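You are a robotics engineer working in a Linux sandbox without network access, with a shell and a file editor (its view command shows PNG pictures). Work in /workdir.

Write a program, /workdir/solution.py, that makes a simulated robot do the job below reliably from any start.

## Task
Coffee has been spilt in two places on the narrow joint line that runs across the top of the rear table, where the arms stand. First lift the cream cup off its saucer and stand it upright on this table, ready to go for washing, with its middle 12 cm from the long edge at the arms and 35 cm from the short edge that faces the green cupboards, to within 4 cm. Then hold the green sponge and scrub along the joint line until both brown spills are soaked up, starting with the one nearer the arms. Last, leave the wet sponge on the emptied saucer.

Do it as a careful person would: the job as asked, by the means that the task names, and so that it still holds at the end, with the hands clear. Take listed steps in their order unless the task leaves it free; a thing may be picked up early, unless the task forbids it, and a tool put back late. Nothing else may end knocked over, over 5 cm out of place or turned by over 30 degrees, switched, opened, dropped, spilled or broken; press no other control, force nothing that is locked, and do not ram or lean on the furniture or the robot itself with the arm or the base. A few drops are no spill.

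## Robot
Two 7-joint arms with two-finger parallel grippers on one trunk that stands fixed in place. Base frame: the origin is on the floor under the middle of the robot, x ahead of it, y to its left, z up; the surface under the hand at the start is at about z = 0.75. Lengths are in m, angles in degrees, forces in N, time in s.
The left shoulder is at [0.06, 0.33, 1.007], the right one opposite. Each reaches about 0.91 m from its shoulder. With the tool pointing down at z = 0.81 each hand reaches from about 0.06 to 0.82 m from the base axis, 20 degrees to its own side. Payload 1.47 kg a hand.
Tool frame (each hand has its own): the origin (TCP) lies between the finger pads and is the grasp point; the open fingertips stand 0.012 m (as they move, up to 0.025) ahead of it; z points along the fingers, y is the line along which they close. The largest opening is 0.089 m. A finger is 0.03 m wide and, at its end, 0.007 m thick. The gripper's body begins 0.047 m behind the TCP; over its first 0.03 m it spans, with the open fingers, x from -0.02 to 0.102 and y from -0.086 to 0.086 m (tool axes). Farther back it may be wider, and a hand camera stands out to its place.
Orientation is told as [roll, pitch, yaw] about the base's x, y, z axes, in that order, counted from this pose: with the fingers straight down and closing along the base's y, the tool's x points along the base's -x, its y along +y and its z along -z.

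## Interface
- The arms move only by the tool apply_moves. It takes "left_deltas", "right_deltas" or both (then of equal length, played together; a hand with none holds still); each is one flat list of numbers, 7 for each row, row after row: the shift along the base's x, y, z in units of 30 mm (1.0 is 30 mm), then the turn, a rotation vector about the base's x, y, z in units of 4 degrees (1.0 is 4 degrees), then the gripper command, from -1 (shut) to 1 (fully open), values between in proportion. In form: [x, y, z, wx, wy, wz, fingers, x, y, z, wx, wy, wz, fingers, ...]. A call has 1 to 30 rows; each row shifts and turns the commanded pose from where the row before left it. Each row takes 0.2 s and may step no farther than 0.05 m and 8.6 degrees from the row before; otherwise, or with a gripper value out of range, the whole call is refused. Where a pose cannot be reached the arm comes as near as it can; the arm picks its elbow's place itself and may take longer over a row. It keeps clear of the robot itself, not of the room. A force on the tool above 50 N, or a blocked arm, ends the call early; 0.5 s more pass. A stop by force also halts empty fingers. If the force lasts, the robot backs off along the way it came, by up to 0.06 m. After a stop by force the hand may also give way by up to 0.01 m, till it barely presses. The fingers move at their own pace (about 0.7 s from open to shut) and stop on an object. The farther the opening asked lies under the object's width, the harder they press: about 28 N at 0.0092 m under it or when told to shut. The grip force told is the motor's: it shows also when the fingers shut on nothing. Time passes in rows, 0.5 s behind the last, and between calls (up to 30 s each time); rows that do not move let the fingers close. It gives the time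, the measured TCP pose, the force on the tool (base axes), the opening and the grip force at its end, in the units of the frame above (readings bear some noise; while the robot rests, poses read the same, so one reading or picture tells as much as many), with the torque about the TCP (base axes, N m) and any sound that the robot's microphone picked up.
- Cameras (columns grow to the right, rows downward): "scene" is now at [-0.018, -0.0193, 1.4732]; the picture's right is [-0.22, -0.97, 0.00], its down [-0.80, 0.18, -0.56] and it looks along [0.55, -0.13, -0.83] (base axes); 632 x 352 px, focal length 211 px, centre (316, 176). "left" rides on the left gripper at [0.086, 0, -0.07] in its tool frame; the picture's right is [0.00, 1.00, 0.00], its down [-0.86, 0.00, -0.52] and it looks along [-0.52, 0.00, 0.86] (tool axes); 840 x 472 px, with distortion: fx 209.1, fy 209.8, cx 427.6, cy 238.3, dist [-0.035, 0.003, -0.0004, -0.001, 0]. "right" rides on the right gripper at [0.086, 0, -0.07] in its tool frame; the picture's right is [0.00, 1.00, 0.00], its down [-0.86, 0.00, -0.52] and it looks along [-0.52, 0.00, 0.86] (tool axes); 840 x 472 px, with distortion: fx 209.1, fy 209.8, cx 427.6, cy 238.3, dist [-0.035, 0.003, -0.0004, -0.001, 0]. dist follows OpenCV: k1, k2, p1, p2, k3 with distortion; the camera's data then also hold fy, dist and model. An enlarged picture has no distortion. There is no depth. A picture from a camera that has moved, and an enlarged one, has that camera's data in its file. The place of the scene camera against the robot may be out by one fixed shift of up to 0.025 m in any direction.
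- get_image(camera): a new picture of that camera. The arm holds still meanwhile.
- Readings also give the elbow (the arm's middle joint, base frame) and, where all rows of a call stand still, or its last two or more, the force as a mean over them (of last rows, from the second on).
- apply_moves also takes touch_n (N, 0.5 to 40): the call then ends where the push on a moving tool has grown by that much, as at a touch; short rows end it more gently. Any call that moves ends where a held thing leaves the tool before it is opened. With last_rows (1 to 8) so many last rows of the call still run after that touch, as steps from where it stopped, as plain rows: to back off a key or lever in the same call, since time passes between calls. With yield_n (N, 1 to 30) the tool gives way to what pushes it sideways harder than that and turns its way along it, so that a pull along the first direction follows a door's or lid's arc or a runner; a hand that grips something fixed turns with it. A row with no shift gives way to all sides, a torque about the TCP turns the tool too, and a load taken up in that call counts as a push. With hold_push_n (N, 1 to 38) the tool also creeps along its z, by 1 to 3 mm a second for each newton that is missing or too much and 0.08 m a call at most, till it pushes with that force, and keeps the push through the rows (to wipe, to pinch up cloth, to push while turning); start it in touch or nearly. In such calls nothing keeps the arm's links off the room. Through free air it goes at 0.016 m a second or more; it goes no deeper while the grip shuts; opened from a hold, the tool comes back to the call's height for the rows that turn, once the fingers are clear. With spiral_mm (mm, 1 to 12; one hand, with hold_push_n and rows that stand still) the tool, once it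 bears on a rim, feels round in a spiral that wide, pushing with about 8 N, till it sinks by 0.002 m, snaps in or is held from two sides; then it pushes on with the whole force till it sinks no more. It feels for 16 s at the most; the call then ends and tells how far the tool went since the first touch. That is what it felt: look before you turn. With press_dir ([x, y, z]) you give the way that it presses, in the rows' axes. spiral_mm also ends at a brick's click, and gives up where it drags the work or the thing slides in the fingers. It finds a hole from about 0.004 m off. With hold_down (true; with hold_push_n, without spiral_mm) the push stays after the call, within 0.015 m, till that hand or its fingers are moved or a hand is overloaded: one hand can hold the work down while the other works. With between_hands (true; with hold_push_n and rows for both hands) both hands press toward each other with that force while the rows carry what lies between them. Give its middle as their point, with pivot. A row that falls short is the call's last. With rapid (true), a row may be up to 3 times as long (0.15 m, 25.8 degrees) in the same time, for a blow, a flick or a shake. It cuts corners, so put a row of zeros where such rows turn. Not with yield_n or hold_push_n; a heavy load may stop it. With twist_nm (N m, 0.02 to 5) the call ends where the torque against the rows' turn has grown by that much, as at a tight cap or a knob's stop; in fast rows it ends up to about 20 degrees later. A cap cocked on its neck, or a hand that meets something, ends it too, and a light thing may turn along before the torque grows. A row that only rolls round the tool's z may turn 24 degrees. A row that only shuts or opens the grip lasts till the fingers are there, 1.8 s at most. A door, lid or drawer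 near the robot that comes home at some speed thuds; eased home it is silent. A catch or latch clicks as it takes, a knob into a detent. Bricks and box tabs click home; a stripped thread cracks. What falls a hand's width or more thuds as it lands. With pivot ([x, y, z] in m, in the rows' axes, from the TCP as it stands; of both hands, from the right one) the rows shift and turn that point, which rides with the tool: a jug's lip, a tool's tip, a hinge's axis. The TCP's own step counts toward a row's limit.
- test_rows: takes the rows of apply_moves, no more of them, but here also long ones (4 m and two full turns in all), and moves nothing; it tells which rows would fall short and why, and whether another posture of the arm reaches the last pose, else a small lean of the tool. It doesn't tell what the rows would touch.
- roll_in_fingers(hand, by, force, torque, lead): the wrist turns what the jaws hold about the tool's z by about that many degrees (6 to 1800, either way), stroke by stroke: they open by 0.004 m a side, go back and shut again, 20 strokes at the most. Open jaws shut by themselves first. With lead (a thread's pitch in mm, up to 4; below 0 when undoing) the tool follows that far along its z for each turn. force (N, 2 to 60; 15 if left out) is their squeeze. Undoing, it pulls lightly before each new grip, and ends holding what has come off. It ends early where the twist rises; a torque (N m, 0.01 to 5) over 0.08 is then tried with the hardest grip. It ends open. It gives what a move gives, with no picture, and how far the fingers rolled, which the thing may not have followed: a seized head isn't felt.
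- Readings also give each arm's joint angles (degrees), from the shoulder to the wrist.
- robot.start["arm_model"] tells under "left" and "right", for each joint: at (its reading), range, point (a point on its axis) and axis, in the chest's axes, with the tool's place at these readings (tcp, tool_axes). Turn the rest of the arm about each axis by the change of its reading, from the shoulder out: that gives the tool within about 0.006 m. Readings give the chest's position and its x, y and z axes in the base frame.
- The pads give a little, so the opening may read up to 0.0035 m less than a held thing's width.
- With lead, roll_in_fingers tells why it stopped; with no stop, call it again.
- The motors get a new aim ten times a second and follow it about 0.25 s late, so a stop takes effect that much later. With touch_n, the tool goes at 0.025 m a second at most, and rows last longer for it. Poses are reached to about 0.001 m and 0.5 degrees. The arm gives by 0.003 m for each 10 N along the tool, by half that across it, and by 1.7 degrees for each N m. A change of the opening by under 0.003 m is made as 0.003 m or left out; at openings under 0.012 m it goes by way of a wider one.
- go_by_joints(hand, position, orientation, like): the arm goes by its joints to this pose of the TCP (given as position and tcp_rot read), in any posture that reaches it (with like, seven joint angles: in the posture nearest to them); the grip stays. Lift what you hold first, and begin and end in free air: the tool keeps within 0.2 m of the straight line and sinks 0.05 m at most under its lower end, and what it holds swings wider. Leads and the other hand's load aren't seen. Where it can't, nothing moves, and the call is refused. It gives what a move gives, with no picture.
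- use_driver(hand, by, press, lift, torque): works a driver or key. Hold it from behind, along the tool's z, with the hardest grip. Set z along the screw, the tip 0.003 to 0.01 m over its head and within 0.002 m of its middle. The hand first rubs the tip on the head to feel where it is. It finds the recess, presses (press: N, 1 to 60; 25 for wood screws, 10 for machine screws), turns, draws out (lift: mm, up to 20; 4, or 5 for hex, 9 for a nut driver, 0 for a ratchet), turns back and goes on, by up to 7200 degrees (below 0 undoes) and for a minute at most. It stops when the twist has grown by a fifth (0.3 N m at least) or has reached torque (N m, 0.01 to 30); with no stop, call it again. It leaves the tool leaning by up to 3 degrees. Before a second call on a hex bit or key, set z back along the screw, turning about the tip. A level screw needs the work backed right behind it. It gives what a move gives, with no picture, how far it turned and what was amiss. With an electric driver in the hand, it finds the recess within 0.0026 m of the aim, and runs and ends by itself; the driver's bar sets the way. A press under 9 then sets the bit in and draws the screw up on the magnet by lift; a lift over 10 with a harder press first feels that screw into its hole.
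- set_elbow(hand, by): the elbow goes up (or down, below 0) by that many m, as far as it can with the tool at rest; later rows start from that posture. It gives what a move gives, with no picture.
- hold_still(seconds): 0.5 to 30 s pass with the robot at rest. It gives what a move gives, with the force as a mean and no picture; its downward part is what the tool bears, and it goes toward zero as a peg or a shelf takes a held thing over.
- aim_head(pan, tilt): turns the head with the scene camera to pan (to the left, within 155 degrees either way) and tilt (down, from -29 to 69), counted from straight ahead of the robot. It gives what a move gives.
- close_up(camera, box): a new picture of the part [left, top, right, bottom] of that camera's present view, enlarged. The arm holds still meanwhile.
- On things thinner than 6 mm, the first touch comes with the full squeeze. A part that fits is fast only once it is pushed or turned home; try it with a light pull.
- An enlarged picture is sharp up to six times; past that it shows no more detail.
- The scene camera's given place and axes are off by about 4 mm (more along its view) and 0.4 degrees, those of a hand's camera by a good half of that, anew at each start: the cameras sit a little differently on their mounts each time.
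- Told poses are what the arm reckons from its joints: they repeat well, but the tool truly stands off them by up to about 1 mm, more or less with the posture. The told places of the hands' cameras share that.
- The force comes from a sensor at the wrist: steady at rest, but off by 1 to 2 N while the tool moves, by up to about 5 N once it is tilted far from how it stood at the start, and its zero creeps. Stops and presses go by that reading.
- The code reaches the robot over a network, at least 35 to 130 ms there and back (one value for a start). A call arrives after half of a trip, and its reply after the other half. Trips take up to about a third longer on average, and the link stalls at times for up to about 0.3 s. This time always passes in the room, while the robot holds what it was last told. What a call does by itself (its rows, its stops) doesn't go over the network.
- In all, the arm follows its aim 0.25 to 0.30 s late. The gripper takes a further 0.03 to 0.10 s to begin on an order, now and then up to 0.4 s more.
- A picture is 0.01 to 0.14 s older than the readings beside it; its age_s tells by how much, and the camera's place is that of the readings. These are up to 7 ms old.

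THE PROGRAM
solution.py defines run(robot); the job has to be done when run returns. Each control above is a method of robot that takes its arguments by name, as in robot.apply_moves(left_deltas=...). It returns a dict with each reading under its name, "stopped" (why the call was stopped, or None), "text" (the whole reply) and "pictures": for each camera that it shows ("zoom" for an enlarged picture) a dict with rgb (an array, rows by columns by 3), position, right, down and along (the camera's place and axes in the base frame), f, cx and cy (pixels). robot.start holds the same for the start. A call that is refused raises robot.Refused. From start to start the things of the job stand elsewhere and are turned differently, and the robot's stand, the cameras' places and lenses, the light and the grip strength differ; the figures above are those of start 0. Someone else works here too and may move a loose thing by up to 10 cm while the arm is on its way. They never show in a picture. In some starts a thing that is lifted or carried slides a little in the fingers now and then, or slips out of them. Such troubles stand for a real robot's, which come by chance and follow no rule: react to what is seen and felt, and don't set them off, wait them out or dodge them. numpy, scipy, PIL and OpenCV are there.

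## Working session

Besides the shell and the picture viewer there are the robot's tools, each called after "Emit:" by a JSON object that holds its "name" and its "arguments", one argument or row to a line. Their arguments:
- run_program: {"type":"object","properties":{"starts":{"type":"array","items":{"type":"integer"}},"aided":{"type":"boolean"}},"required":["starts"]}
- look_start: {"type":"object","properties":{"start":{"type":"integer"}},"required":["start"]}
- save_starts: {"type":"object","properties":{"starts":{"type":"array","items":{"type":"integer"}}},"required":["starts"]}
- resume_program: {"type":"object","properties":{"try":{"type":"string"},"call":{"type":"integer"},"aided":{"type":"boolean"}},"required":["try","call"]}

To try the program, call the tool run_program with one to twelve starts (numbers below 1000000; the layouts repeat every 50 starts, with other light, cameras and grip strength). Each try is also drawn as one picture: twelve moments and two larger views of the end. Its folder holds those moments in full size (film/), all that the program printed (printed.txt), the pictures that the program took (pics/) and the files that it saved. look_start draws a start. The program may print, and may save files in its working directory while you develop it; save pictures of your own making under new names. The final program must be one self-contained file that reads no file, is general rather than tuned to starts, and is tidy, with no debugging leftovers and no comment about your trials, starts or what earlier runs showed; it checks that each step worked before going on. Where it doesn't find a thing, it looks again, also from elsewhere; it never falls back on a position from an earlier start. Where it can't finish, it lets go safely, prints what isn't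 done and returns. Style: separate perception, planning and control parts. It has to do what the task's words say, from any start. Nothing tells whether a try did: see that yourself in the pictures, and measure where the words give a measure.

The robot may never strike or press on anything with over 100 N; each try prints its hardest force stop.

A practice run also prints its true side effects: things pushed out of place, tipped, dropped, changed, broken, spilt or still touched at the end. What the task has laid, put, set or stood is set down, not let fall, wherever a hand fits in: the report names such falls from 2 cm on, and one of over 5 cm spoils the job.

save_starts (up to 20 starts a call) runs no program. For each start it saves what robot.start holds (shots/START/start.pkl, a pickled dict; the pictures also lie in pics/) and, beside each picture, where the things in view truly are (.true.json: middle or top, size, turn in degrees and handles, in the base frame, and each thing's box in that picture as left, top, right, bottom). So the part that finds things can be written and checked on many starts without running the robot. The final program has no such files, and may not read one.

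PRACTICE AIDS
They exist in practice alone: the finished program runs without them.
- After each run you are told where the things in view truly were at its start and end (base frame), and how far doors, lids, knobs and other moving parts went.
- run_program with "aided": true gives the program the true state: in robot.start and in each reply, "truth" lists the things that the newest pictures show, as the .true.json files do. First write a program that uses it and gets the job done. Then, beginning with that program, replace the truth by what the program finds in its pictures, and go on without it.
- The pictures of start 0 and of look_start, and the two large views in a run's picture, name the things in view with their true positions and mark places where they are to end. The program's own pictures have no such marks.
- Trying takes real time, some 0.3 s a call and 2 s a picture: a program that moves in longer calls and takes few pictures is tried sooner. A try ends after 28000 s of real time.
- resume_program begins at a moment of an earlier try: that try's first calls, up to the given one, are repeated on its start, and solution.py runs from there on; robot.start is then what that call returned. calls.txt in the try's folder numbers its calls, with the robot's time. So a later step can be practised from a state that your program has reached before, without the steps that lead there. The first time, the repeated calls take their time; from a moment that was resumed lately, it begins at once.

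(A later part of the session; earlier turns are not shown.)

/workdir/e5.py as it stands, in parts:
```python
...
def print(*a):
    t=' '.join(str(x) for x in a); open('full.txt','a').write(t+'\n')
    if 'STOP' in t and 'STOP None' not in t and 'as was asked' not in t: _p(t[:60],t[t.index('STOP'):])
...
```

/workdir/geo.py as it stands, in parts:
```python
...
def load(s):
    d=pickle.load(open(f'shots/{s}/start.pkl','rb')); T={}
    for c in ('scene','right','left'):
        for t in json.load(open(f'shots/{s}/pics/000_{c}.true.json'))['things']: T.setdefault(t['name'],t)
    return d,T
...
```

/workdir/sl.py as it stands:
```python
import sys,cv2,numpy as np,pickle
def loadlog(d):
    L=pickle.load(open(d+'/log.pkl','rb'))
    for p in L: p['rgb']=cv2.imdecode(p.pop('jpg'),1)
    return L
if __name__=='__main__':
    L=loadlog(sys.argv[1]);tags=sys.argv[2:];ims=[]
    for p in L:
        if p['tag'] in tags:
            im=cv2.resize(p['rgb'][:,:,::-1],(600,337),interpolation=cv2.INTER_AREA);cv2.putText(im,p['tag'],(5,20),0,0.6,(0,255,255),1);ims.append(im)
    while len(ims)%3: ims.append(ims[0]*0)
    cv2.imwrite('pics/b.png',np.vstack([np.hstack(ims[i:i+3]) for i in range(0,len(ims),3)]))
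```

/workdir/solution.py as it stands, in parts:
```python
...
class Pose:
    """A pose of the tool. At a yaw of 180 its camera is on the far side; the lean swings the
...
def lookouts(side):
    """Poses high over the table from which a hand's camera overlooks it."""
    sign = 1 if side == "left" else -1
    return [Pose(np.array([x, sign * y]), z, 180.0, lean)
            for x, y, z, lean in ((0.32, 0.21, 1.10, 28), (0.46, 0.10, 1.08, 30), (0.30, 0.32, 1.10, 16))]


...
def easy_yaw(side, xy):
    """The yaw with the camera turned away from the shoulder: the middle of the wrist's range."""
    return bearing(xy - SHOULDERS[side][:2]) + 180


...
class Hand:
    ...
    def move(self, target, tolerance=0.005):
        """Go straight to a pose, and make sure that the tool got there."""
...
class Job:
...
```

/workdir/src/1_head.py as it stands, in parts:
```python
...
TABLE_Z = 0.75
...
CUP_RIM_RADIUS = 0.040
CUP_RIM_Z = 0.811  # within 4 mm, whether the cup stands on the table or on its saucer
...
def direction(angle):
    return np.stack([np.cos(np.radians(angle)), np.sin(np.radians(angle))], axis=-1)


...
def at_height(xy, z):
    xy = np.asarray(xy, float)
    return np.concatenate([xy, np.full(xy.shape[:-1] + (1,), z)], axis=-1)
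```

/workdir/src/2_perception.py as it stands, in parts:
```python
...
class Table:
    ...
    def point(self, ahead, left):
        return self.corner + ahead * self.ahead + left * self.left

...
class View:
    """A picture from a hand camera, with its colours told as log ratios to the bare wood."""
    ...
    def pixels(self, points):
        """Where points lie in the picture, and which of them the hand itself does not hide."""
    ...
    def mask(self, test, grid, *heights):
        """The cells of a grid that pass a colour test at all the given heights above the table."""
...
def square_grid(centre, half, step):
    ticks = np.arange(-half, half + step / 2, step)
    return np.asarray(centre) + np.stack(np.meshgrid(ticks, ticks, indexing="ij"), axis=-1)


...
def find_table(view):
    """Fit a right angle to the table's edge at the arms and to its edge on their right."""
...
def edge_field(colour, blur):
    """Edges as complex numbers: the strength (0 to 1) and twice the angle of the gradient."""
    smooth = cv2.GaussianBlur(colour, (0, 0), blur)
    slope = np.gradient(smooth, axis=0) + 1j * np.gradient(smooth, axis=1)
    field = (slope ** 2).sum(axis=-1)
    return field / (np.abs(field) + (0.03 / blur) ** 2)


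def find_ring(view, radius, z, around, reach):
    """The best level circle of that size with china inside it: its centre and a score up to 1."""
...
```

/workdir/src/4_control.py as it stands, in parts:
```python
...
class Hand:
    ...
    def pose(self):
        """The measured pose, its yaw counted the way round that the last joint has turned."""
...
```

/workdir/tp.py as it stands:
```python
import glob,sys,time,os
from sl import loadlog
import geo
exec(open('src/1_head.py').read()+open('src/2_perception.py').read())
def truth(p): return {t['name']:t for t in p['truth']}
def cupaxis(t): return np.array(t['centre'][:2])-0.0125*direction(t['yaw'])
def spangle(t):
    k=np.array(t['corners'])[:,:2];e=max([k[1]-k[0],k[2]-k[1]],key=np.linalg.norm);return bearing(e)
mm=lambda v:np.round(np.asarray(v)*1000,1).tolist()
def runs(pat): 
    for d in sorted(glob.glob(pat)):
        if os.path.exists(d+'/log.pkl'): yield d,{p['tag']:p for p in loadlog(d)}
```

```bash
cd /workdir && python3 - <<'EOF'
from tp import *
ims=[]
for n in (0,2,8,9):
    L=[p for p in loadlog(f'runs/011_start{n}') if p['side']=='right']
    print(n,[p['tag'].split('/')[-2] for p in L[3:12]]);print(truth(L[-1])['coffee cup'])
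    for p in L[-3:]:
        c=np.array(truth(p)['coffee cup']['centre']);v=View(p);px,_=v.pixels(c[None]);u,w=px[0].astype(int)
        h=int(0.11*209/np.linalg.norm(c-v.position));im=cv2.getRectSubPix(p['rgb'],(2*h,2*h),(float(u),float(w)));ims.append(cv2.resize(im[:,:,::-1],(300,300),interpolation=cv2.INTER_CUBIC))
cv2.imwrite('pics/b.png',np.vstack([np.hstack(ims[i:i+6]) for i in range(0,len(ims),6)]))
EOF
grep -n "grip/_set\|move_cup/move\|STOP" runs/011_start8/full.txt | cut -c1-175 | head; grep -n "grip/_set\|move_cup/move" runs/011_start4/full.txt | cut -c1-175| head -8; grep -h "LOOK right" runs/011_start4/full.txt | cut -c1-120 | sed -n 5,16p
```

```text
0 ['look', 'look', 'look', 'look', 'look', 'look', 'look', 'look', 'look']
{'name': 'coffee cup', 'centre': [0.42, -0.187, 0.78], 'size': [0.108, 0.082, 0.057], 'yaw': -64.0, 'tilt': 80, 'foot_top_z': [0.712, 0.848]}
2 ['look', 'look', 'look', 'look', 'look', 'look', 'look', 'look', 'look']
{'name': 'coffee cup', 'centre': [0.511, -0.034, 0.787], 'size': [0.108, 0.082, 0.057], 'yaw': -62.0, 'tilt': 80, 'foot_top_z': [0.725, 0.849]}
8 ['look', 'look', 'look', 'look', 'look', 'look', 'look', 'look', 'look']
{'name': 'coffee cup', 'centre': [0.498, -0.12, 0.78], 'size': [0.108, 0.082, 0.057], 'yaw': -67.0, 'tilt': 80, 'foot_top_z': [0.712, 0.848]}
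9 ['look', 'look', 'look', 'look', 'look', 'look', 'look', 'look', 'look']
{'name': 'coffee cup', 'centre': [0.458, -0.13, 0.778], 'size': [0.108, 0.082, 0.057], 'yaw': -57.0, 'tilt': 51, 'foot_top_z': [0.709, 0.848]}
25:t=42.3 right move_cup/take_cup/grip/_set_opening/play [0.5902, -0.0509, 0.7955] [0.1, 0.1, 123.2] F [-0.4, -0.2, 0.6] w 0.0816 20.6 J [11.9, 38.0, 19.2, 94.9, -15.5, 49.8, 
26:t=43.4 right stand_cup_aside/move_cup/move/play [0.5897, -0.0518, 0.8253] [0.0, 0.1, 122.7] F [-0.4, 0.0, -1.9] w 0.0816 20.8 J [11.5, 35.0, 19.7, 94.5, -14.1, 52.9, 93.9] 
27:t=45.5 right stand_cup_aside/move_cup/move/play [0.4715, -0.0794, 0.8267] [-0.3, 0.2, 123.1] F [-0.2, 0.3, 0.0] w 0.0689 0.1 J [9.0, 14.8, 22.8, 124.9, -8.9, 41.4, 94.7] E 
19:t=34.3 right move_cup/take_cup/grip/_set_opening/play [0.6901, -0.114, 0.7957] [0.2, -0.2, 125.9] F [-0.3, -0.4, 1.6] w 0.0811 27.7 J [23.3, 50.2, -6.8, 71.4, 6.2, 59.0, 69
20:t=35.3 right stand_cup_aside/move_cup/move/play [0.6907, -0.114, 0.8266] [0.0, -0.1, 126.5] F [-0.2, -0.3, -1.4] w 0.0811 28.1 J [23.3, 47.9, -6.9, 70.2, 5.8, 62.2, 69.5] E
21:t=37.9 right stand_cup_aside/move_cup/move/play [0.567, -0.1607, 0.8263] [-0.3, 0.0, 126.0] F [-0.1, -0.5, 0.0] w 0.0889 0.1 J [26.1, 22.4, -8.2, 112.4, 4.5, 45.2, 69.3] E 
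35:t=57.7 right move_cup/take_cup/grip/_set_opening/play [0.597, -0.1542, 0.7949] [0.0, -0.1, 123.4] F [-0.1, -0.7, 1.6] w 0.0811 27.8 J [0.0, 32.4, 20.3, 104.7, -15.0, 45.6, 
36:t=58.9 right stand_cup_aside/move_cup/move/play [0.5972, -0.154, 0.8254] [0.3, -0.2, 122.9] F [-0.2, -0.1, -1.6] w 0.0811 27.6 J [-0.4, 29.5, 21.0, 103.5, -13.2, 49.7, 83.9
37:t=60.6 right stand_cup_aside/move_cup/move/play [0.5067, -0.1858, 0.8256] [-0.3, 0.2, 122.9] F [0.1, -0.1, 0.0] w 0.0689 0.0 J [-4.7, 12.7, 22.9, 127.9, -7.8, 40.3, 80.7] E
50:t=80.8 right move_cup/take_cup/grip/_set_opening/play [0.5154, -0.1854, 0.7956] [0.3, 0.1, 125.0] F [0.7, 0.2, 1.5] w 0.0816 27.9 J [-20.8, 22.0, 38.9, 125.5, -22.1, 39.4, 
51:t=82.0 right stand_cup_aside/move_cup/move/play [0.5152, -0.1845, 0.8314] [0.0, -0.3, 125.1] F [-0.4, 0.0, -1.2] w 0.0816 28.3 J [-23.3, 17.0, 42.0, 125.0, -16.2, 43.4, 84.
LOOK right 5_move_cup/take_cup/measure_cup/look/look [('coffee', [0.698, -0.121, 0.783], 0), ('sponge', [0.592, 0.031, 0
LOOK right 6_move_cup/take_cup/measure_cup/look/look [('coffee', [0.698, -0.121, 0.783], 0), ('sponge', [0.592, 0.031, 0
LOOK right 7_stand_cup_aside/move_cup/search/look/look [('coffee', [0.603, -0.159, 0.778], 0), ('sponge', [0.592, 0.031,
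LOOK right 8_stand_cup_aside/move_cup/look/look [('coffee', [0.603, -0.159, 0.778], 0), ('sponge', [0.592, 0.031, 0.766]
LOOK right 9_move_cup/take_cup/measure_cup/look/look [('coffee', [0.603, -0.159, 0.778], 0), ('sponge', [0.592, 0.031, 0
LOOK right 10_move_cup/take_cup/measure_cup/look/look [('coffee', [0.603, -0.159, 0.778], 0), ('sponge', [0.592, 0.031, 
LOOK right 11_move_cup/take_cup/measure_cup/look/look [('coffee', [0.603, -0.159, 0.778], 0), ('sponge', [0.592, 0.031, 
LOOK right 12_stand_cup_aside/move_cup/search/look/look [('coffee', [0.52, -0.19, 0.778], 0), ('sponge', [0.592, 0.031, 
LOOK right 13_stand_cup_aside/move_cup/look/look [('coffee', [0.52, -0.19, 0.778], 0), ('sponge', [0.592, 0.031, 0.766],
LOOK right 14_move_cup/take_cup/measure_cup/look/look [('coffee', [0.52, -0.19, 0.778], 0), ('sponge', [0.592, 0.031, 0.
LOOK right 15_move_cup/take_cup/measure_cup/look/look [('coffee', [0.52, -0.19, 0.778], 0), ('sponge', [0.592, 0.031, 0.
LOOK right 16_stand_cup_aside/move_cup/search/look/look [('coffee', [0.418, -0.223, 0.778], 0), ('sponge', [0.592, 0.031
```

View /workdir/pics/b.png

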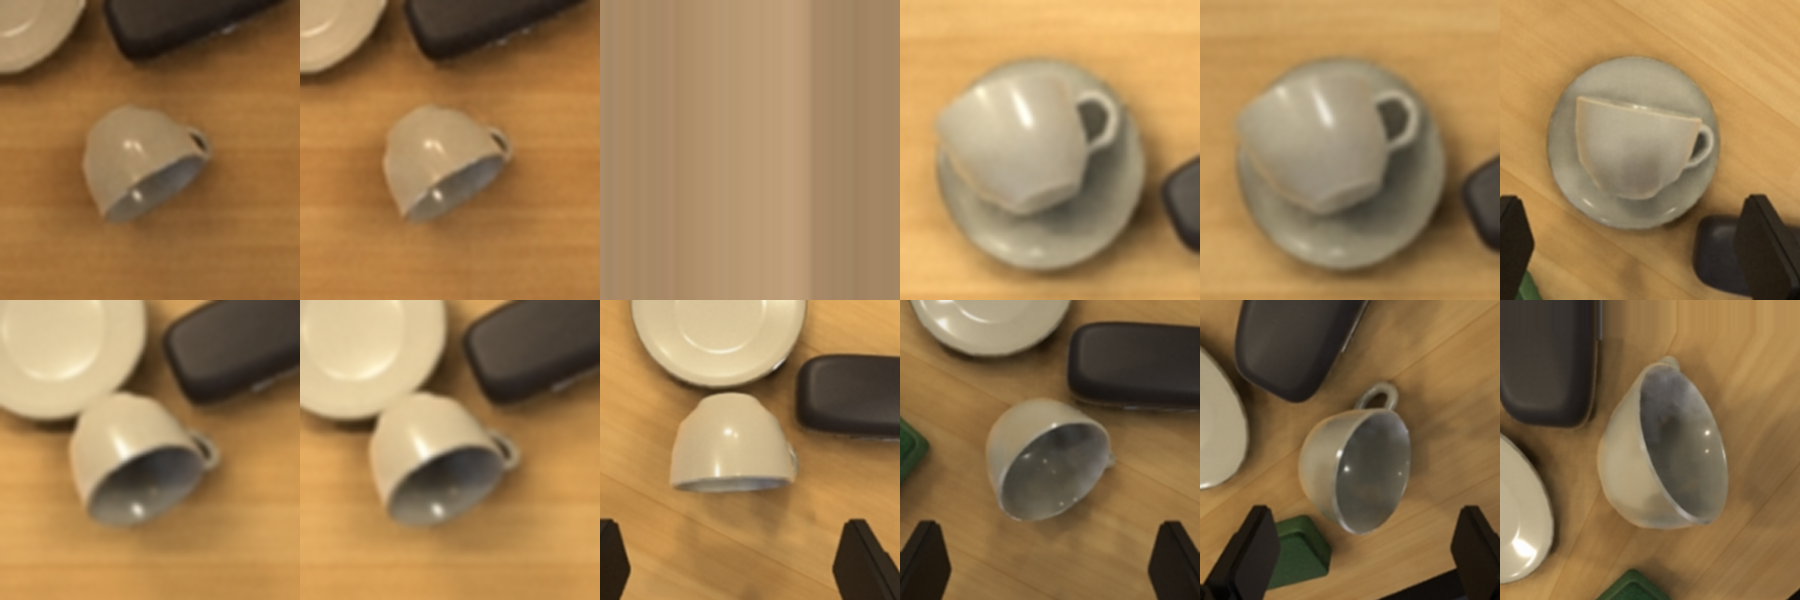

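```bash
cd /workdir && python3 - <<'EOF'
from tp import *
import pickle
s=pickle.load(open('shots/0/start.pkl','rb'))
for k in('left','right'):
    m=s['arm_model'][k];print(k,m.keys() if isinstance(m,dict) else type(m))
    for j in (m['joints'] if 'joints' in m else m): print('  ',j)
PROF=np.array([(0,0.018),(0.004,0.021),(0.010,0.028),(0.02,0.035),(0.03,0.038),(0.045,0.040),(0.057,0.041)])
ims=[]
for d,idx in (('runs/010_start54',-3),('runs/010_start111',-1),('runs/010_start59',-1),('runs/010_start52',-3),('runs/010_start114',-3),('runs/010_start160',-3)):
    p=[p for p in loadlog(d) if p['side']=='left' and p['holding']][idx]
    v=View(p);a=cupaxis(truth(p)['coffee cup']);c=at_height(a,0.78)
    # vertical plane through the axis, facing the camera
    n=(v.position-c);n[2]=0;n/=np.linalg.norm(n);e=np.cross([0,0,1],n)
    w=(v.position-c)/np.linalg.norm(v.position-c);up=np.cross(w,e)
    U,W=np.meshgrid(np.arange(-0.07,0.07,0.00025),np.arange(0.06,-0.06,-0.00025))
    px,_=v.pixels(c+U[...,None]*e+W[...,None]*up);im=cv2.remap(p['rgb'][:,:,::-1].copy(),px[...,0],px[...,1],cv2.INTER_CUBIC)
    for h,r in PROF:
        P=at_height(a+r*direction(np.arange(0,360,6.)),0.75+h);R=P-v.position;t=((c-v.position)@w)/(R@w);Q=v.position+R*t[:,None]-c
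        for q in Q: cv2.circle(im,(int((q@e+0.07)/0.00025),int((0.06-q@up)/0.00025)),1,(0,0,255),-1)
    ims.append(im)
cv2.imwrite('pics/b.png',np.vstack([np.hstack(ims[i:i+3]) for i in range(0,len(ims),3)]))
EOF
```

```text
left dict_keys(['at', 'range', 'point', 'axis', 'slides', 'tcp', 'tool_axes'])
   at
   range
   point
   axis
   slides
   tcp
   tool_axes
right dict_keys(['at', 'range', 'point', 'axis', 'slides', 'tcp', 'tool_axes'])
   at
   range
   point
   axis
   slides
   tcp
   tool_axes
```

View /workdir/pics/b.png

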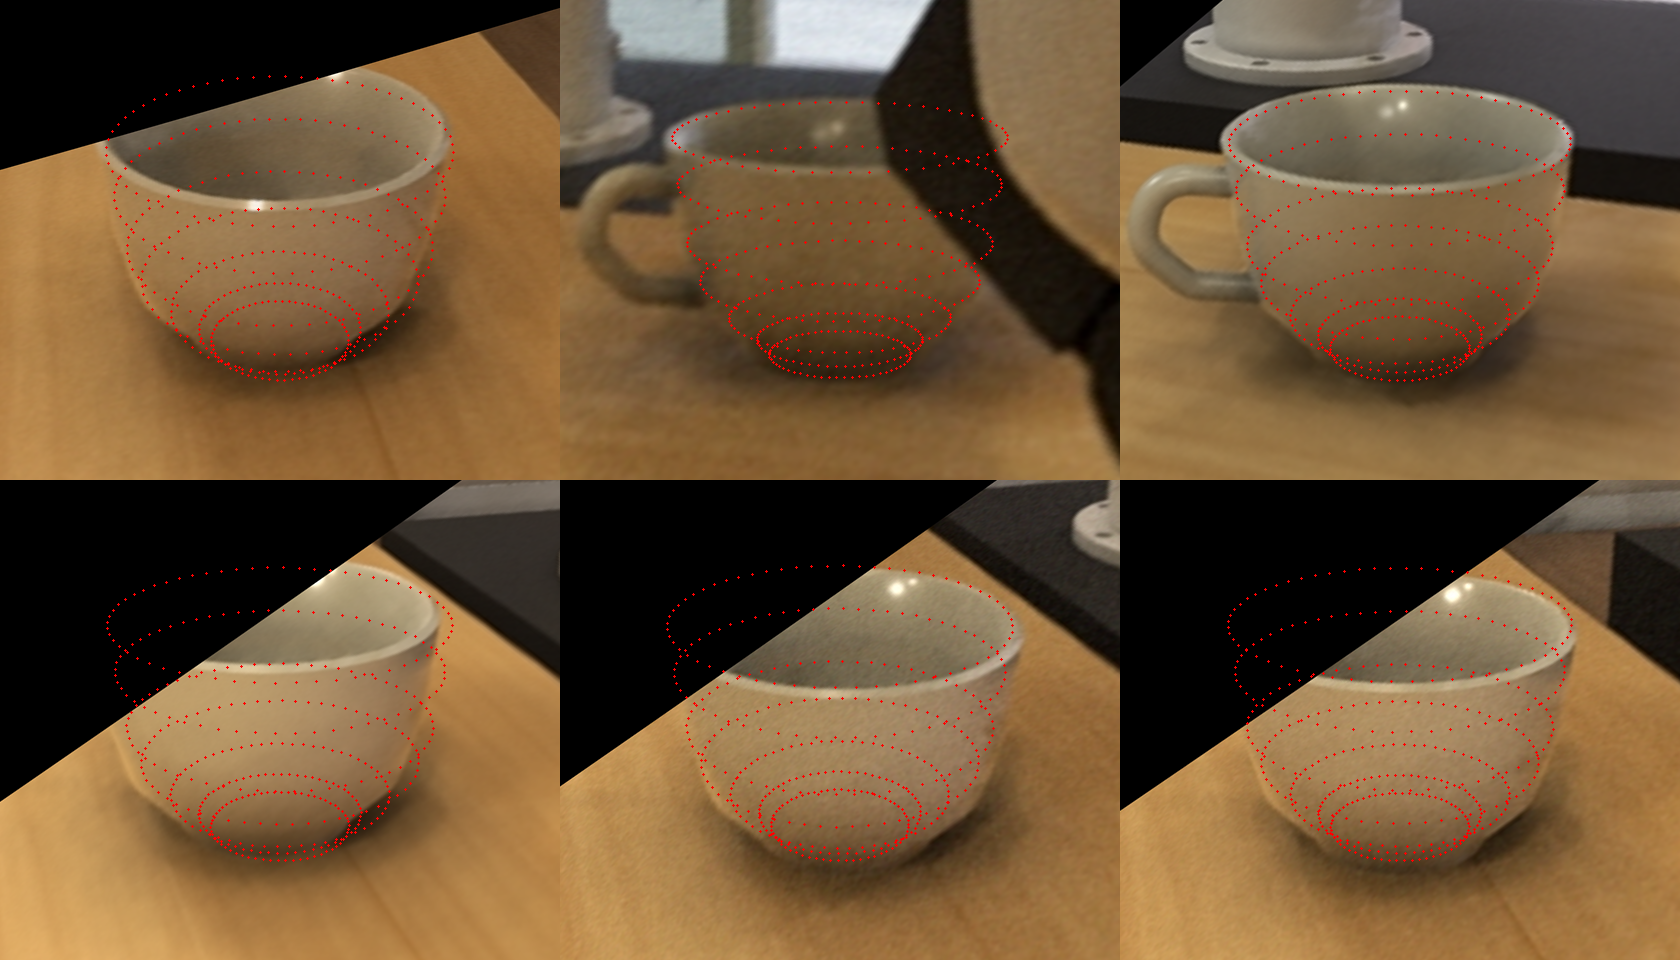

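```bash
cd /workdir && python3 - <<'EOF'
import pickle
s=pickle.load(open('shots/0/start.pkl','rb'))
for k in('left','right'): print(k,s['arm_model'][k]['range'])
EOF
cat > fc.py <<'EOF'
from tp import *
CUP_HEIGHT=0.057
CUP_PROFILE = np.array([(0.0, 0.022), (0.005, 0.024), (0.012, 0.032), (0.03, 0.038), (0.057, 0.0405)])  # height, radius
HANDLE_LOOP = (0.033, 0.050, 0.0125)

def unit(v): return v/np.linalg.norm(v,axis=-1,keepdims=True)

def edge_match(view, points, tangents):
    """How well the picture's edges run along short lines in space: -1 to 1, and 0 where unseen."""
    pixels, seen = view.pixels(points)
    run = (view.pixels(points + 0.001 * tangents)[0] - pixels) @ np.array([1j, 1])
    edges = ndimage.map_coordinates(view.edges, np.moveaxis(pixels[..., ::-1], -1, 0), order=1)
    return -(edges * np.exp(-2j * np.angle(run))).real * seen

def cup_axis(heading, tilt):
    return np.concatenate([direction(heading) * np.sin(np.radians(tilt))[..., None], np.cos(np.radians(tilt))[..., None]], axis=-1)

def outline(view, poses):
    axis = cup_axis(poses[:, 3], poses[:, 4])[:, None]
    foot = poses[:, None, :3] - axis * CUP_HEIGHT / 2
    eye = view.position - foot
    eye_height = (eye * axis).sum(axis=-1, keepdims=True)
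    eye_radius = np.linalg.norm(eye - eye_height * axis, axis=-1, keepdims=True)
    toward = (eye - eye_height * axis) / eye_radius
    across = np.cross(axis, toward)
    h = np.linspace(0.002, CUP_HEIGHT, 10)[:, None]
    r = np.interp(h, *CUP_PROFILE.T)
    flare = np.gradient(r[:,0], h[:,0])[:,None]
    grazing = (r + flare * (eye_height - h)) / eye_radius
    P,T,V=[],[],[]
    for sign in (1,-1):
        out = grazing * toward + sign * np.sqrt(np.maximum(1 - grazing ** 2, 0)) * across
        p = foot + h * axis + r * out
        P.append(p);T.append(unit(np.cross(out - flare * axis, view.position - p)));V.append(np.abs(grazing[...,0]) < 1)
    c, s = direction(np.arange(0,360,15.)).T[..., None]
    out = c * toward + s * across
    P.append(foot + CUP_HEIGHT * axis + r[-1] * out);T.append(np.cross(axis,out));V.append(((eye_height > CUP_HEIGHT) | (c > grazing[:,-1:]))[...,0])
    out=out[:,::2];c=c[::2]
    P.append(foot + r[0] * out);T.append(np.cross(axis,out));V.append(((eye_height < 0) | (c > grazing[:,:1]))[...,0])
    return [np.concatenate(x,axis=1) for x in (P,T,V)]

def score(views,poses):
    tot=0
    for v in views:
        P,T,V=outline(v,poses);tot=tot+(edge_match(v,P,T)*V).sum(1)/V.sum(1)
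    return tot/len(views)

def rest_height(tilt):
    h,r=CUP_PROFILE.T
    return ((CUP_HEIGHT/2-h)*np.cos(np.radians(tilt))[:,None]+r*np.sin(np.radians(tilt))[:,None]).max(axis=1)

def fit(views,around,reach,seed=0):
    rng=np.random.default_rng(seed)
    g=square_grid(around,reach,0.004);m=views[0].mask(is_china,g,0.03)&(np.linalg.norm(g-around,axis=-1)<reach)
    seeds=g[ndimage.binary_erosion(m,iterations=2)]
    n=20000
    poses=np.column_stack([rng.choice(seeds,n),np.zeros(n),rng.uniform(0,360,n),rng.uniform(0,100,n)])
    for spread in np.geomspace(1,0.05,16):
        poses[:,4]=np.clip(poses[:,4],0,100)
        low=TABLE_Z+rest_height(poses[:,4]);poses[:,2]=np.clip(poses[:,2],low,low+0.015)
        sc=score(views,poses);o=np.argsort(-sc)[:int(400*spread)+20];best=poses[o]
        poses=np.vstack([best,rng.choice(best,3000)+spread*rng.normal(size=(3000,5))*(0.005,0.005,0.005,12,12)])
    return best[0],sc[o[0]],len(seeds)
def mk(p,blur=1.0):
    v=View(p);v.edges=edge_field(v.colour,blur);return v
def overlay(p,pose):
    v=mk(p);px,_=v.pixels(pose[None,:3]);u,w=px[0];h=int(0.09*209/np.linalg.norm(pose[:3]-v.position))
    im=cv2.resize(cv2.getRectSubPix(p['rgb'],(2*h,2*h),(float(u),float(w)))[:,:,::-1],(300,300),interpolation=cv2.INTER_CUBIC)
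    P,T,V=outline(v,pose[None]);q,_=v.pixels(P[V])
    for a in q: cv2.circle(im,tuple(((a-px[0])*150/h+150).astype(int).tolist()),2,(0,0,255),-1)
    return im
if __name__=='__main__':
    ims=[]
    for n in (0,2,8,9):
        L=[p for p in loadlog(f'runs/011_start{n}') if p['side']=='right'];tb=find_table(View(L[0]));wa=(tb.point(0.3,0.5),0.42)
        look=[p for p in L if 'move_cup/search' in p['tag']]
        t=truth(look[-1])['coffee cup'];print(n,t['centre'],t['tilt'],'ring',find_ring(View(look[-1]),CUP_RIM_RADIUS,CUP_RIM_Z,*wa),'close',[round(find_ring(View(p),CUP_RIM_RADIUS,CUP_RIM_Z,np.array(t['centre'][:2]),0.14)[1],2) for p in L[-3:]])
        for p in (look[0],look[-1],look[-2]):
            t0=time.time();b,s,k=fit([mk(p)],*wa);print('   ',b.round(3),round(s,2),k,round(time.time()-t0,1))
        ims+=[overlay(look[-2],b)]
        b,s,k=fit([mk(look[-1]),mk(L[-1],1.5)],b[:2],0.06);print('  2v',b.round(3),round(s,2));ims+=[overlay(look[-1],b),overlay(L[-1],b)]
    cv2.imwrite('pics/b.png',np.vstack([np.hstack(ims[i:i+6]) for i in range(0,len(ims),6)]))
EOF
python3 fc.py
```

```text
left [[-175.0, 175.0], [-116.0, 118.0], [-175.0, 175.0], [-3.0, 181.0], [-175.0, 175.0], [-95.0, 178.0], [-175.0, 175.0]]
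right [[-175.0, 175.0], [-116.0, 118.0], [-175.0, 175.0], [-3.0, 181.0], [-175.0, 175.0], [-95.0, 178.0], [-175.0, 175.0]]
0 [0.42, -0.187, 0.78] 80 ring (array([0.75758894, 0.08767909]), 0.5880005955696106) close [0.39, 0.4, 0.0]
    [ 5.39000e-01 -6.30000e-02  7.88000e-01  2.63664e+02  2.68580e+01] 0.94 1024 1.5
    [ 4.14000e-01 -1.76000e-01  7.87000e-01  2.12732e+02  7.90230e+01] 0.79 1176 1.4
    [ 4.14000e-01 -1.75000e-01  7.87000e-01  2.13395e+02  7.92640e+01] 0.84 1158 1.5
  2v [ 4.14000e-01 -1.76000e-01  7.87000e-01  2.12845e+02  7.90720e+01] 0.39
2 [0.511, -0.034, 0.787] 80 ring (array([ 0.51052326, -0.02124979]), 0.5553612112998962) close [0.41, 0.39, 0.45]
    [ 5.19000e-01 -1.80000e-02  7.86000e-01  1.97859e+02  3.37850e+01] 0.92 949 1.6
    [ 5.16000e-01 -1.80000e-02  7.84000e-01  2.17522e+02  1.78680e+01] 0.7 954 1.5
    [ 4.99000e-01 -1.90000e-02  7.98000e-01  2.41029e+02  1.85280e+01] 0.69 938 1.4
  2v [ 5.27000e-01 -2.90000e-02  7.88000e-01  1.61943e+02  2.29200e+01] 0.55
8 [0.498, -0.12, 0.78] 80 ring (array([ 0.48232628, -0.11430523]), 0.6690071821212769) close [0.53, 0.52, 0.47]
    [ 6.04000e-01 -4.80000e-02  7.86000e-01  1.89338e+02  4.25480e+01] 0.92 1034 1.6
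    [ 4.95000e-01 -1.04000e-01  7.86000e-01  2.21991e+02  4.20620e+01] 0.8 1186 1.4
    [ 4.94000e-01 -1.06000e-01  7.87000e-01  2.06118e+02  7.79790e+01] 0.8 1187 1.7
  2v [ 4.94000e-01 -1.06000e-01  7.90000e-01  2.11292e+02  7.96980e+01] 0.77
9 [0.458, -0.13, 0.778] 51 ring (array([ 0.4468631 , -0.13548019]), 0.811916708946228) close [0.62, 0.6, 0.43]
    [ 5.71000e-01 -2.90000e-02  7.86000e-01  1.86819e+02  3.56510e+01] 0.92 1029 1.6
    [ 4.53000e-01 -1.38000e-01  7.87000e-01  1.62511e+02  2.12040e+01] 0.92 1269 1.4
    [ 4.52000e-01 -1.39000e-01  7.88000e-01  1.55378e+02  2.18600e+01] 0.91 1298 1.6
  2v [ 4.51000e-01 -1.22000e-01  7.86000e-01  2.46142e+02  5.26050e+01] 0.88
```

View /workdir/pics/b.png

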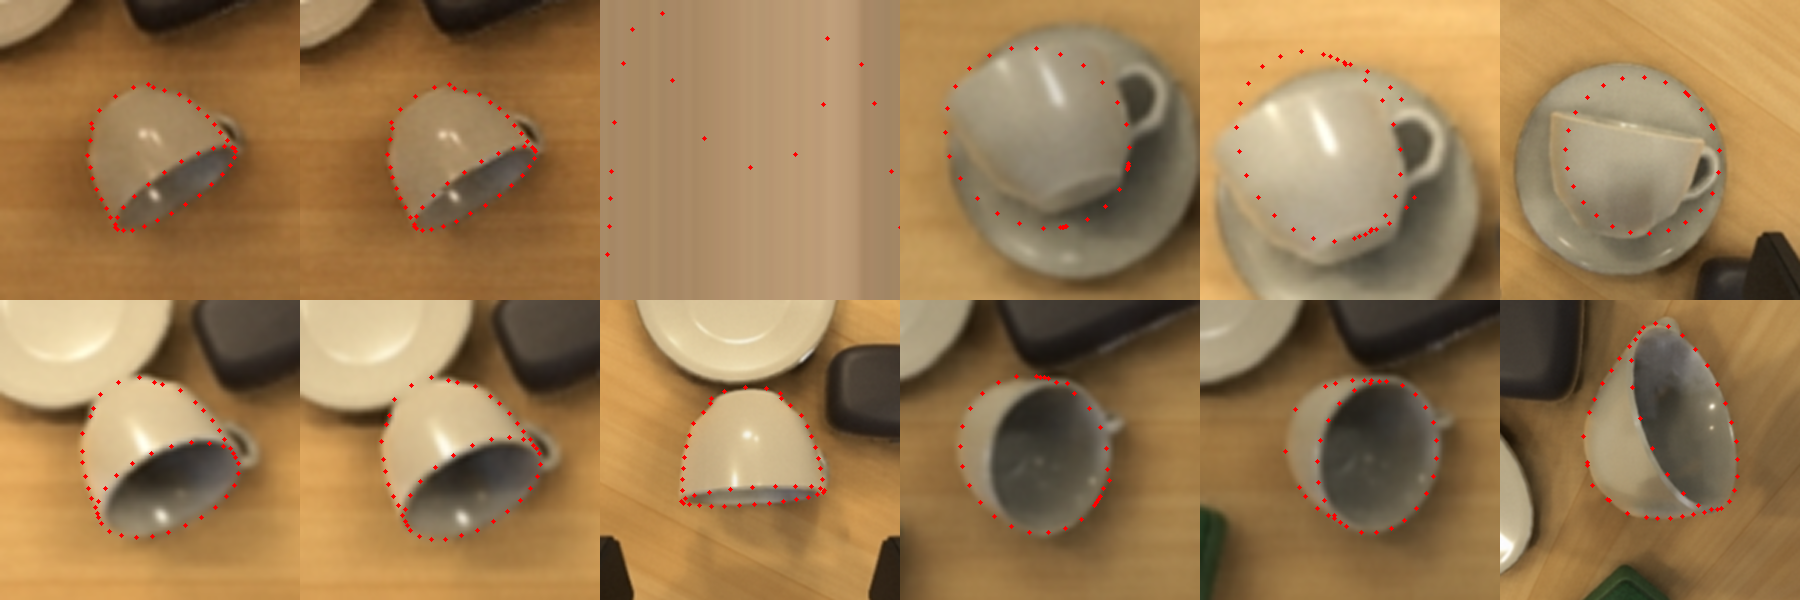

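```bash
cd /workdir && for n in 0 2 8 9; do python3 - <<EOF
import re
L=open('runs/011_start$n/calls.txt').read().splitlines()
i=[k for k,l in enumerate(L) if 'set_elbow' in l][0];print($n,L[i])
EOF
done
cat > src/x_collect.py <<'EOF'

def run(robot):
    job=Job(robot);h=job.right
    for lo in lookouts('right'):
        h.move(lo);h.look()
    t=[t for t in robot.get_image(camera='right')['truth'] if t['name']=='coffee cup'][0];c=np.array(t['centre'][:2])
    yaw=easy_yaw('right',c)
    for a in (0,90,180,270):
        p=Pose(c+0.09*direction(yaw+a)+0.04*direction(yaw),0.93,yaw,30.0)
        try: h.move(p)
        except Setback as e: print(e)
        h.look()
    R=h.axes;rows=[0,0,0,0,0,0,1, 20,0,0,0,0,0,1]
    print(robot.test_rows(right_deltas=rows))
    print(robot.test_rows(right_deltas=[0,0,1,0,0,0,1]))
EOF
cat src/[1-5]_*.py src/x_collect.py src/dev.py | grep -v '^FINAL_ZOOM' > solution.py
```

```text
0 25 44.3 s set_elbow
2 24 39.8 s set_elbow
8 31 53.0 s set_elbow
9 27 44.1 s set_elbow
```

Emit:
{"name": "resume_program", "arguments": {
  "try": "runs/011_start2",
  "call": 24,
  "aided": true
}}

```text
start 2: the program ran to its end; ended at 54 s after 17 calls; force stops 0; side effects: cup tipped; picture: runs/012_start2/film.png
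truly, at the start (base frame, m): coffee cup middle [0.515, -0.033, 0.783], turned -55.0 degrees; rear table top [0.557, 0.2, 0.75], turned 90.0 degrees; sponge middle [0.316, -0.028, 0.766]; saucer middle [0.508, -0.023, 0.76], turned 90.0 degrees; glasses case lid middle [0.499, -0.178, 0.779], turned to -0.0 degrees (shut 0.0, open 95.0); glasses case middle [0.499, -0.178, 0.759], turned 114.0 degrees; kitchen roll middle [0.819, 0.189, 0.862], turned 90.0 degrees; glass pebble middle [0.225, 0.435, 0.753], turned -110.0 degrees
truly, at the end (base frame, m): coffee cup middle [0.511, -0.034, 0.787], turned -62.0 degrees; rear table top [0.557, 0.2, 0.75], turned 90.0 degrees; sponge middle [0.316, -0.028, 0.766]; saucer middle [0.508, -0.023, 0.76], turned 90.0 degrees; glasses case lid middle [0.499, -0.178, 0.779], turned to -0.0 degrees (shut 0.0, open 95.0); glasses case middle [0.499, -0.178, 0.759], turned 114.0 degrees; glass pebble middle [0.248, 0.481, 0.753], turned -150.0 degrees; glass pebble middle [0.225, 0.435, 0.753], turned -110.0 degrees; plastic wrapping film middle [0.458, 0.58, 0.754], its own corners [[0.619, 0.526, 0.758], [0.542, 0.73, 0.754], [0.304, 0.624, 0.762], [0.375, 0.471, 0.782]], 90% lying open; kitchen roll middle [0.819, 0.189, 0.862], turned 90.0 degrees
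truly, parts that move: glasses case lid turns from 0 (shut) to 95 (open) degrees: -0 at the start, -0 to -0 on the way, -0 at the end
pping film', 'centre': [0.458, 0.58, 0.754], 'corners': [[0.304, 0.624, 0.762], [0.367, 0.472, 0.774], [0.619, 0.526, 0.758], [0.542, 0.73, 0.754]], 'top_z': 0.782, 'own_corners': [[0.619, 0.526, 0.758], [0.542, 0.73, 0.754], [0.304, 0.624, 0.762], [0.375, 0.471, 0.782]], 'lies_open': 0.9}, {'name': 'kitchen roll', 'centre': [0.819, 0.189, 0.862], 'size': [0.108, 0.105, 0.225], 'yaw': 90.0, 'tilt': 0, 'foot_top_z': [0.75, 0.975]}], 'pictures': {}}
{'stopped': None, 'text': 'every row is in reach', 'every row is in reach': '', 'truth': [{'name': 'coffee cup', 'centre': [0.511, -0.034, 0.787], 'size': [0.108, 0.082, 0.057], 'yaw': -62.0, 'tilt': 80, 'foot_top_z': [0.725, 0.849]}, {'name': 'rear table', 'top': [0.557, 0.2, 0.75], 'size': [1.4, 0.692], 'yaw': 90.0}, {'name': 'sponge', 'centre': [0.316, -0.028, 0.766], 'corners': [[0.267, -0.049, 0.767], [0.317, -0.082, 0.753], [0.365, -0.006, 0.753], [0.315, 0.026, 0.753]], 'top_z': 0.782}, {'name': 'saucer', 'centre': [0.508, -0.023, 0.76], 'size': [0.136, 0.133, 0.021], 'yaw': 90.0, 'tilt': 0, 'foot_top_z': [0.75, 0.771]}, {'name': 'glasses case lid', 'centre': [0.499, -0.178, 0.779], 'handles': [[0.526, -0.166, 0.774]], 'moves': 'turns', 'axis': [0.41, -0.91, 0.0], 'pivot': [0.471, -0.191, 0.768], 'now': -0.0, 'shut_open': [0.0, 95.0]}, {'name': 'glasses case', 'centre': [0.499, -0.178, 0.759], 'size': [0.15, 0.06, 0.018], 'yaw': 114.0, 'tilt': 0, 'foot_top_z': [0.75, 0.768]}, {'name': 'glass pebble', 'centre': [0.318, 0.439, 0.753], 'size': [0.018, 0.017, 0.006], 'yaw': 90.0, 'tilt': 0, 'foot_top_z': [0.75, 0.756]}, {'name': 'glass pebble', 'centre': [0.289, 0.449, 0.753], 'size': [0.018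, 0.017, 0.006], 'yaw': 130.0, 'tilt': 0, 'foot_top_z': [0.75, 0.756]}, {'name': 'glass pebble', 'centre': [0.248, 0.481, 0.753], 'size': [0.018, 0.017, 0.006], 'yaw': -150.0, 'tilt': 0, 'foot_top_z': [0.75, 0.756]}, {'name': 'glass pebble', 'centre': [0.225, 0.435, 0.753], 'size': [0.018, 0.017, 0.006], 'yaw': -110.0, 'tilt': 0, 'foot_top_z': [0.75, 0.756]}, {'name': 'plastic wrapping film', 'centre': [0.458, 0.58, 0.754], 'corners': [[0.304, 0.624, 0.762], [0.367, 0.472, 0.774], [0.619, 0.526, 0.758], [0.542, 0.73, 0.754]], 'top_z': 0.782, 'own_corners': [[0.619, 0.526, 0.758], [0.542, 0.73, 0.754], [0.304, 0.624, 0.762], [0.375, 0.471, 0.782]], 'lies_open': 0.9}, {'name': 'kitchen roll', 'centre': [0.819, 0.189, 0.862], 'size': [0.108, 0.105, 0.225], 'yaw': 90.0, 'tilt': 0, 'foot_top_z': [0.75, 0.975]}], 'pictures': {}}
```

Emit:
{"name": "resume_program", "arguments": {
  "try": "runs/011_start8",
  "call": 31,
  "aided": true
}}

```text
start 8: the program ran to its end; ended at 69 s after 17 calls; force stops 0; side effects: cup tipped; picture: runs/013_start8/film.png
truly, at the start (base frame, m): coffee cup middle [0.598, -0.061, 0.783], turned -55.0 degrees; rear table top [0.557, 0.25, 0.75], turned 90.0 degrees; sponge middle [0.283, 0.131, 0.766]; saucer middle [0.591, -0.051, 0.76], turned 90.0 degrees; glasses case lid middle [0.583, -0.205, 0.779], turned to -0.0 degrees (shut 0.0, open 95.0); glasses case middle [0.583, -0.205, 0.759], turned 114.0 degrees; glass pebble middle [0.289, 0.499, 0.753], turned 130.0 degrees; kitchen roll middle [0.819, 0.238, 0.862], turned 90.0 degrees; glass pebble middle [0.248, 0.531, 0.753], turned -150.0 degrees; plastic wrapping film middle [0.458, 0.63, 0.754], its own corners [[0.62, 0.576, 0.758], [0.542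, 0.779, 0.754], [0.304, 0.674, 0.762], [0.375, 0.521, 0.782]], 90% lying open
truly, at the end (base frame, m): coffee cup middle [0.498, -0.12, 0.78], turned -67.0 degrees; rear table top [0.557, 0.25, 0.75], turned 90.0 degrees; sponge middle [0.283, 0.131, 0.766]; saucer middle [0.591, -0.051, 0.76], turned 90.0 degrees; glasses case lid middle [0.583, -0.205, 0.779], turned to -0.0 degrees (shut 0.0, open 95.0); glasses case middle [0.583, -0.205, 0.759], turned 114.0 degrees; glass pebble middle [0.319, 0.489, 0.753], turned 90.0 degrees; glass pebble middle [0.289, 0.499, 0.753], turned 130.0 degrees; glass pebble middle [0.267, 0.514, 0.753], turned 170.0 degrees; glass pebble middle [0.226, 0.485, 0.753], turned -110.0 degrees; glass pebble middle [0.248, 0.531, 0.753], turned -150.0 degrees; glass pebble middle [0.218, 0.51, 0.753], turned -30.0 degrees; plastic wrapping film middle [0.458, 0.63, 0.754], its own corners [[0.62, 0.576, 0.758], [0.542, 0.779, 0.754], [0.304, 0.674, 0.762], [0.375, 0.521, 0.782]], 90% lying open
truly, parts that move: glasses case lid turns from 0 (shut) to 95 (open) degrees: -0 at the start, -0 to -0 on the way, -0 at the end; small easel prop leg turns from 0 (shut) to 39 (open) degrees: 38.9 at the start, 38.9 to 38.9 on the way, 38.9 at the end
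ble', 'centre': [0.289, 0.499, 0.753], 'size': [0.018, 0.017, 0.006], 'yaw': 130.0, 'tilt': 0, 'foot_top_z': [0.75, 0.756]}, {'name': 'glass pebble', 'centre': [0.267, 0.514, 0.753], 'size': [0.018, 0.017, 0.006], 'yaw': 170.0, 'tilt': 0, 'foot_top_z': [0.75, 0.756]}, {'name': 'glass pebble', 'centre': [0.248, 0.531, 0.753], 'size': [0.018, 0.017, 0.006], 'yaw': -150.0, 'tilt': 0, 'foot_top_z': [0.75, 0.756]}, {'name': 'plastic wrapping film', 'centre': [0.458, 0.63, 0.754], 'corners': [[0.304, 0.674, 0.762], [0.367, 0.522, 0.774], [0.62, 0.576, 0.758], [0.542, 0.779, 0.754]], 'top_z': 0.782, 'own_corners': [[0.62, 0.576, 0.758], [0.542, 0.779, 0.754], [0.304, 0.674, 0.762], [0.375, 0.521, 0.782]], 'lies_open': 0.9}], 'pictures': {}}
{'stopped': None, 'text': 'every row is in reach', 'every row is in reach': '', 'truth': [{'name': 'coffee cup', 'centre': [0.498, -0.12, 0.78], 'size': [0.108, 0.082, 0.057], 'yaw': -67.0, 'tilt': 80, 'foot_top_z': [0.712, 0.848]}, {'name': 'rear table', 'top': [0.557, 0.25, 0.75], 'size': [1.4, 0.692], 'yaw': 90.0}, {'name': 'sponge', 'centre': [0.283, 0.131, 0.766], 'corners': [[0.235, 0.155, 0.753], [0.279, 0.077, 0.753], [0.331, 0.107, 0.753], [0.287, 0.185, 0.779]], 'top_z': 0.782}, {'name': 'saucer', 'centre': [0.591, -0.051, 0.76], 'size': [0.136, 0.133, 0.021], 'yaw': 90.0, 'tilt': 0, 'foot_top_z': [0.75, 0.771]}, {'name': 'glasses case lid', 'centre': [0.583, -0.205, 0.779], 'handles': [[0.609, -0.193, 0.774]], 'moves': 'turns', 'axis': [0.41, -0.91, 0.0], 'pivot': [0.554, -0.218, 0.768], 'now': -0.0, 'shut_open': [0.0, 95.0]}, {'name': 'glasses case', 'centre': [0.583, -0.205, 0.759], 'size': [0.15, 0.06, 0.018], 'yaw': 114.0, 'tilt': 0, 'foot_top_z': [0.75, 0.768]}, {'name': 'glass pebble', 'centre': [0.289, 0.499, 0.753], 'size':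 [0.018, 0.017, 0.006], 'yaw': 130.0, 'tilt': 0, 'foot_top_z': [0.75, 0.756]}, {'name': 'glass pebble', 'centre': [0.267, 0.514, 0.753], 'size': [0.018, 0.017, 0.006], 'yaw': 170.0, 'tilt': 0, 'foot_top_z': [0.75, 0.756]}, {'name': 'glass pebble', 'centre': [0.248, 0.531, 0.753], 'size': [0.018, 0.017, 0.006], 'yaw': -150.0, 'tilt': 0, 'foot_top_z': [0.75, 0.756]}, {'name': 'plastic wrapping film', 'centre': [0.458, 0.63, 0.754], 'corners': [[0.304, 0.674, 0.762], [0.367, 0.522, 0.774], [0.62, 0.576, 0.758], [0.542, 0.779, 0.754]], 'top_z': 0.782, 'own_corners': [[0.62, 0.576, 0.758], [0.542, 0.779, 0.754], [0.304, 0.674, 0.762], [0.375, 0.521, 0.782]], 'lies_open': 0.9}], 'pictures': {}}
```

Emit:
{"name": "resume_program", "arguments": {
  "try": "runs/011_start9",
  "call": 27,
  "aided": true
}}

```text
start 9: the program ran to its end; ended at 58 s after 17 calls; force stops 0; side effects: cup tipped; coffee cup was let fall 3 cm into its place; picture: runs/014_start9/film.png
truly, at the start (base frame, m): coffee cup middle [0.569, -0.033, 0.783], turned -55.0 degrees; rear table top [0.607, 0.2, 0.75], turned 90.0 degrees; sponge middle [0.398, 0.015, 0.766]; saucer middle [0.562, -0.023, 0.76], turned 90.0 degrees; glasses case lid middle [0.554, -0.178, 0.779], turned to -0.0 degrees (shut 0.0, open 95.0); glasses case middle [0.554, -0.178, 0.759], turned 114.0 degrees
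truly, at the end (base frame, m): coffee cup middle [0.458, -0.13, 0.778], turned -57.0 degrees; rear table top [0.607, 0.2, 0.75], turned 90.0 degrees; sponge middle [0.398, 0.015, 0.766]; saucer middle [0.562, -0.023, 0.76], turned 90.0 degrees; glasses case lid middle [0.554, -0.178, 0.779], turned to -0.0 degrees (shut 0.0, open 95.0); glasses case middle [0.554, -0.178, 0.759], turned 114.0 degrees; glass pebble middle [0.275, 0.435, 0.753], turned -110.0 degrees; plastic wrapping film middle [0.508, 0.58, 0.754], its own corners [[0.669, 0.526, 0.758], [0.592, 0.73, 0.754], [0.354, 0.624, 0.762], [0.425, 0.471, 0.782]], 90% lying open
truly, parts that move: glasses case lid turns from 0 (shut) to 95 (open) degrees: -0 at the start, -0 to -0 on the way, -0 at the end
.438, 0.052, 0.753], [0.38, 0.066, 0.753]], 'top_z': 0.782}, {'name': 'saucer', 'centre': [0.562, -0.023, 0.76], 'size': [0.136, 0.133, 0.021], 'yaw': 90.0, 'tilt': 0, 'foot_top_z': [0.75, 0.771]}, {'name': 'glasses case lid', 'centre': [0.554, -0.178, 0.779], 'handles': [[0.581, -0.166, 0.774]], 'moves': 'turns', 'axis': [0.41, -0.91, 0.0], 'pivot': [0.526, -0.19, 0.768], 'now': -0.0, 'shut_open': [0.0, 95.0]}, {'name': 'glasses case', 'centre': [0.554, -0.178, 0.759], 'size': [0.15, 0.06, 0.018], 'yaw': 114.0, 'tilt': 0, 'foot_top_z': [0.75, 0.768]}, {'name': 'glass pebble', 'centre': [0.317, 0.504, 0.753], 'size': [0.018, 0.017, 0.006], 'yaw': -70.0, 'tilt': 0, 'foot_top_z': [0.75, 0.756]}, {'name': 'plastic wrapping film', 'centre': [0.508, 0.58, 0.754], 'corners': [[0.354, 0.624, 0.762], [0.417, 0.472, 0.774], [0.669, 0.526, 0.758], [0.592, 0.73, 0.754]], 'top_z': 0.782, 'own_corners': [[0.669, 0.526, 0.758], [0.592, 0.73, 0.754], [0.354, 0.624, 0.762], [0.425, 0.471, 0.782]], 'lies_open': 0.9}],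 'pictures': {}}
{'stopped': None, 'text': 'every row is in reach', 'every row is in reach': '', 'truth': [{'name': 'coffee cup', 'centre': [0.458, -0.13, 0.778], 'size': [0.108, 0.082, 0.057], 'yaw': -57.0, 'tilt': 51, 'foot_top_z': [0.709, 0.848]}, {'name': 'rear table', 'top': [0.607, 0.2, 0.75], 'size': [1.4, 0.692], 'yaw': 90.0}, {'name': 'sponge', 'centre': [0.398, 0.015, 0.766], 'corners': [[0.358, -0.021, 0.767], [0.416, -0.035, 0.753], [0.438, 0.052, 0.753], [0.38, 0.066, 0.753]], 'top_z': 0.782}, {'name': 'saucer', 'centre': [0.562, -0.023, 0.76], 'size': [0.136, 0.133, 0.021], 'yaw': 90.0, 'tilt': 0, 'foot_top_z': [0.75, 0.771]}, {'name': 'glasses case lid', 'centre': [0.554, -0.178, 0.779], 'handles': [[0.581, -0.166, 0.774]], 'moves': 'turns', 'axis': [0.41, -0.91, 0.0], 'pivot': [0.526, -0.19, 0.768], 'now': -0.0, 'shut_open': [0.0, 95.0]}, {'name': 'glasses case', 'centre': [0.554, -0.178, 0.759], 'size': [0.15, 0.06, 0.018], 'yaw': 114.0, 'tilt': 0, 'foot_top_z': [0.75, 0.768]}, {'name': 'glass pebble', 'centre': [0.317, 0.504, 0.753], 'size': [0.018, 0.017, 0.006], 'yaw': -70.0, 'tilt': 0, 'foot_top_z': [0.75, 0.756]}, {'name': 'plastic wrapping film', 'centre': [0.508, 0.58, 0.754], 'corners': [[0.354, 0.624, 0.762], [0.417, 0.472, 0.774], [0.669, 0.526, 0.758], [0.592, 0.73, 0.754]], 'top_z': 0.782, 'own_corners': [[0.669, 0.526, 0.758], [0.592, 0.73, 0.754], [0.354, 0.624, 0.762], [0.425, 0.471, 0.782]], 'lies_open': 0.9}], 'pictures': {}}
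```

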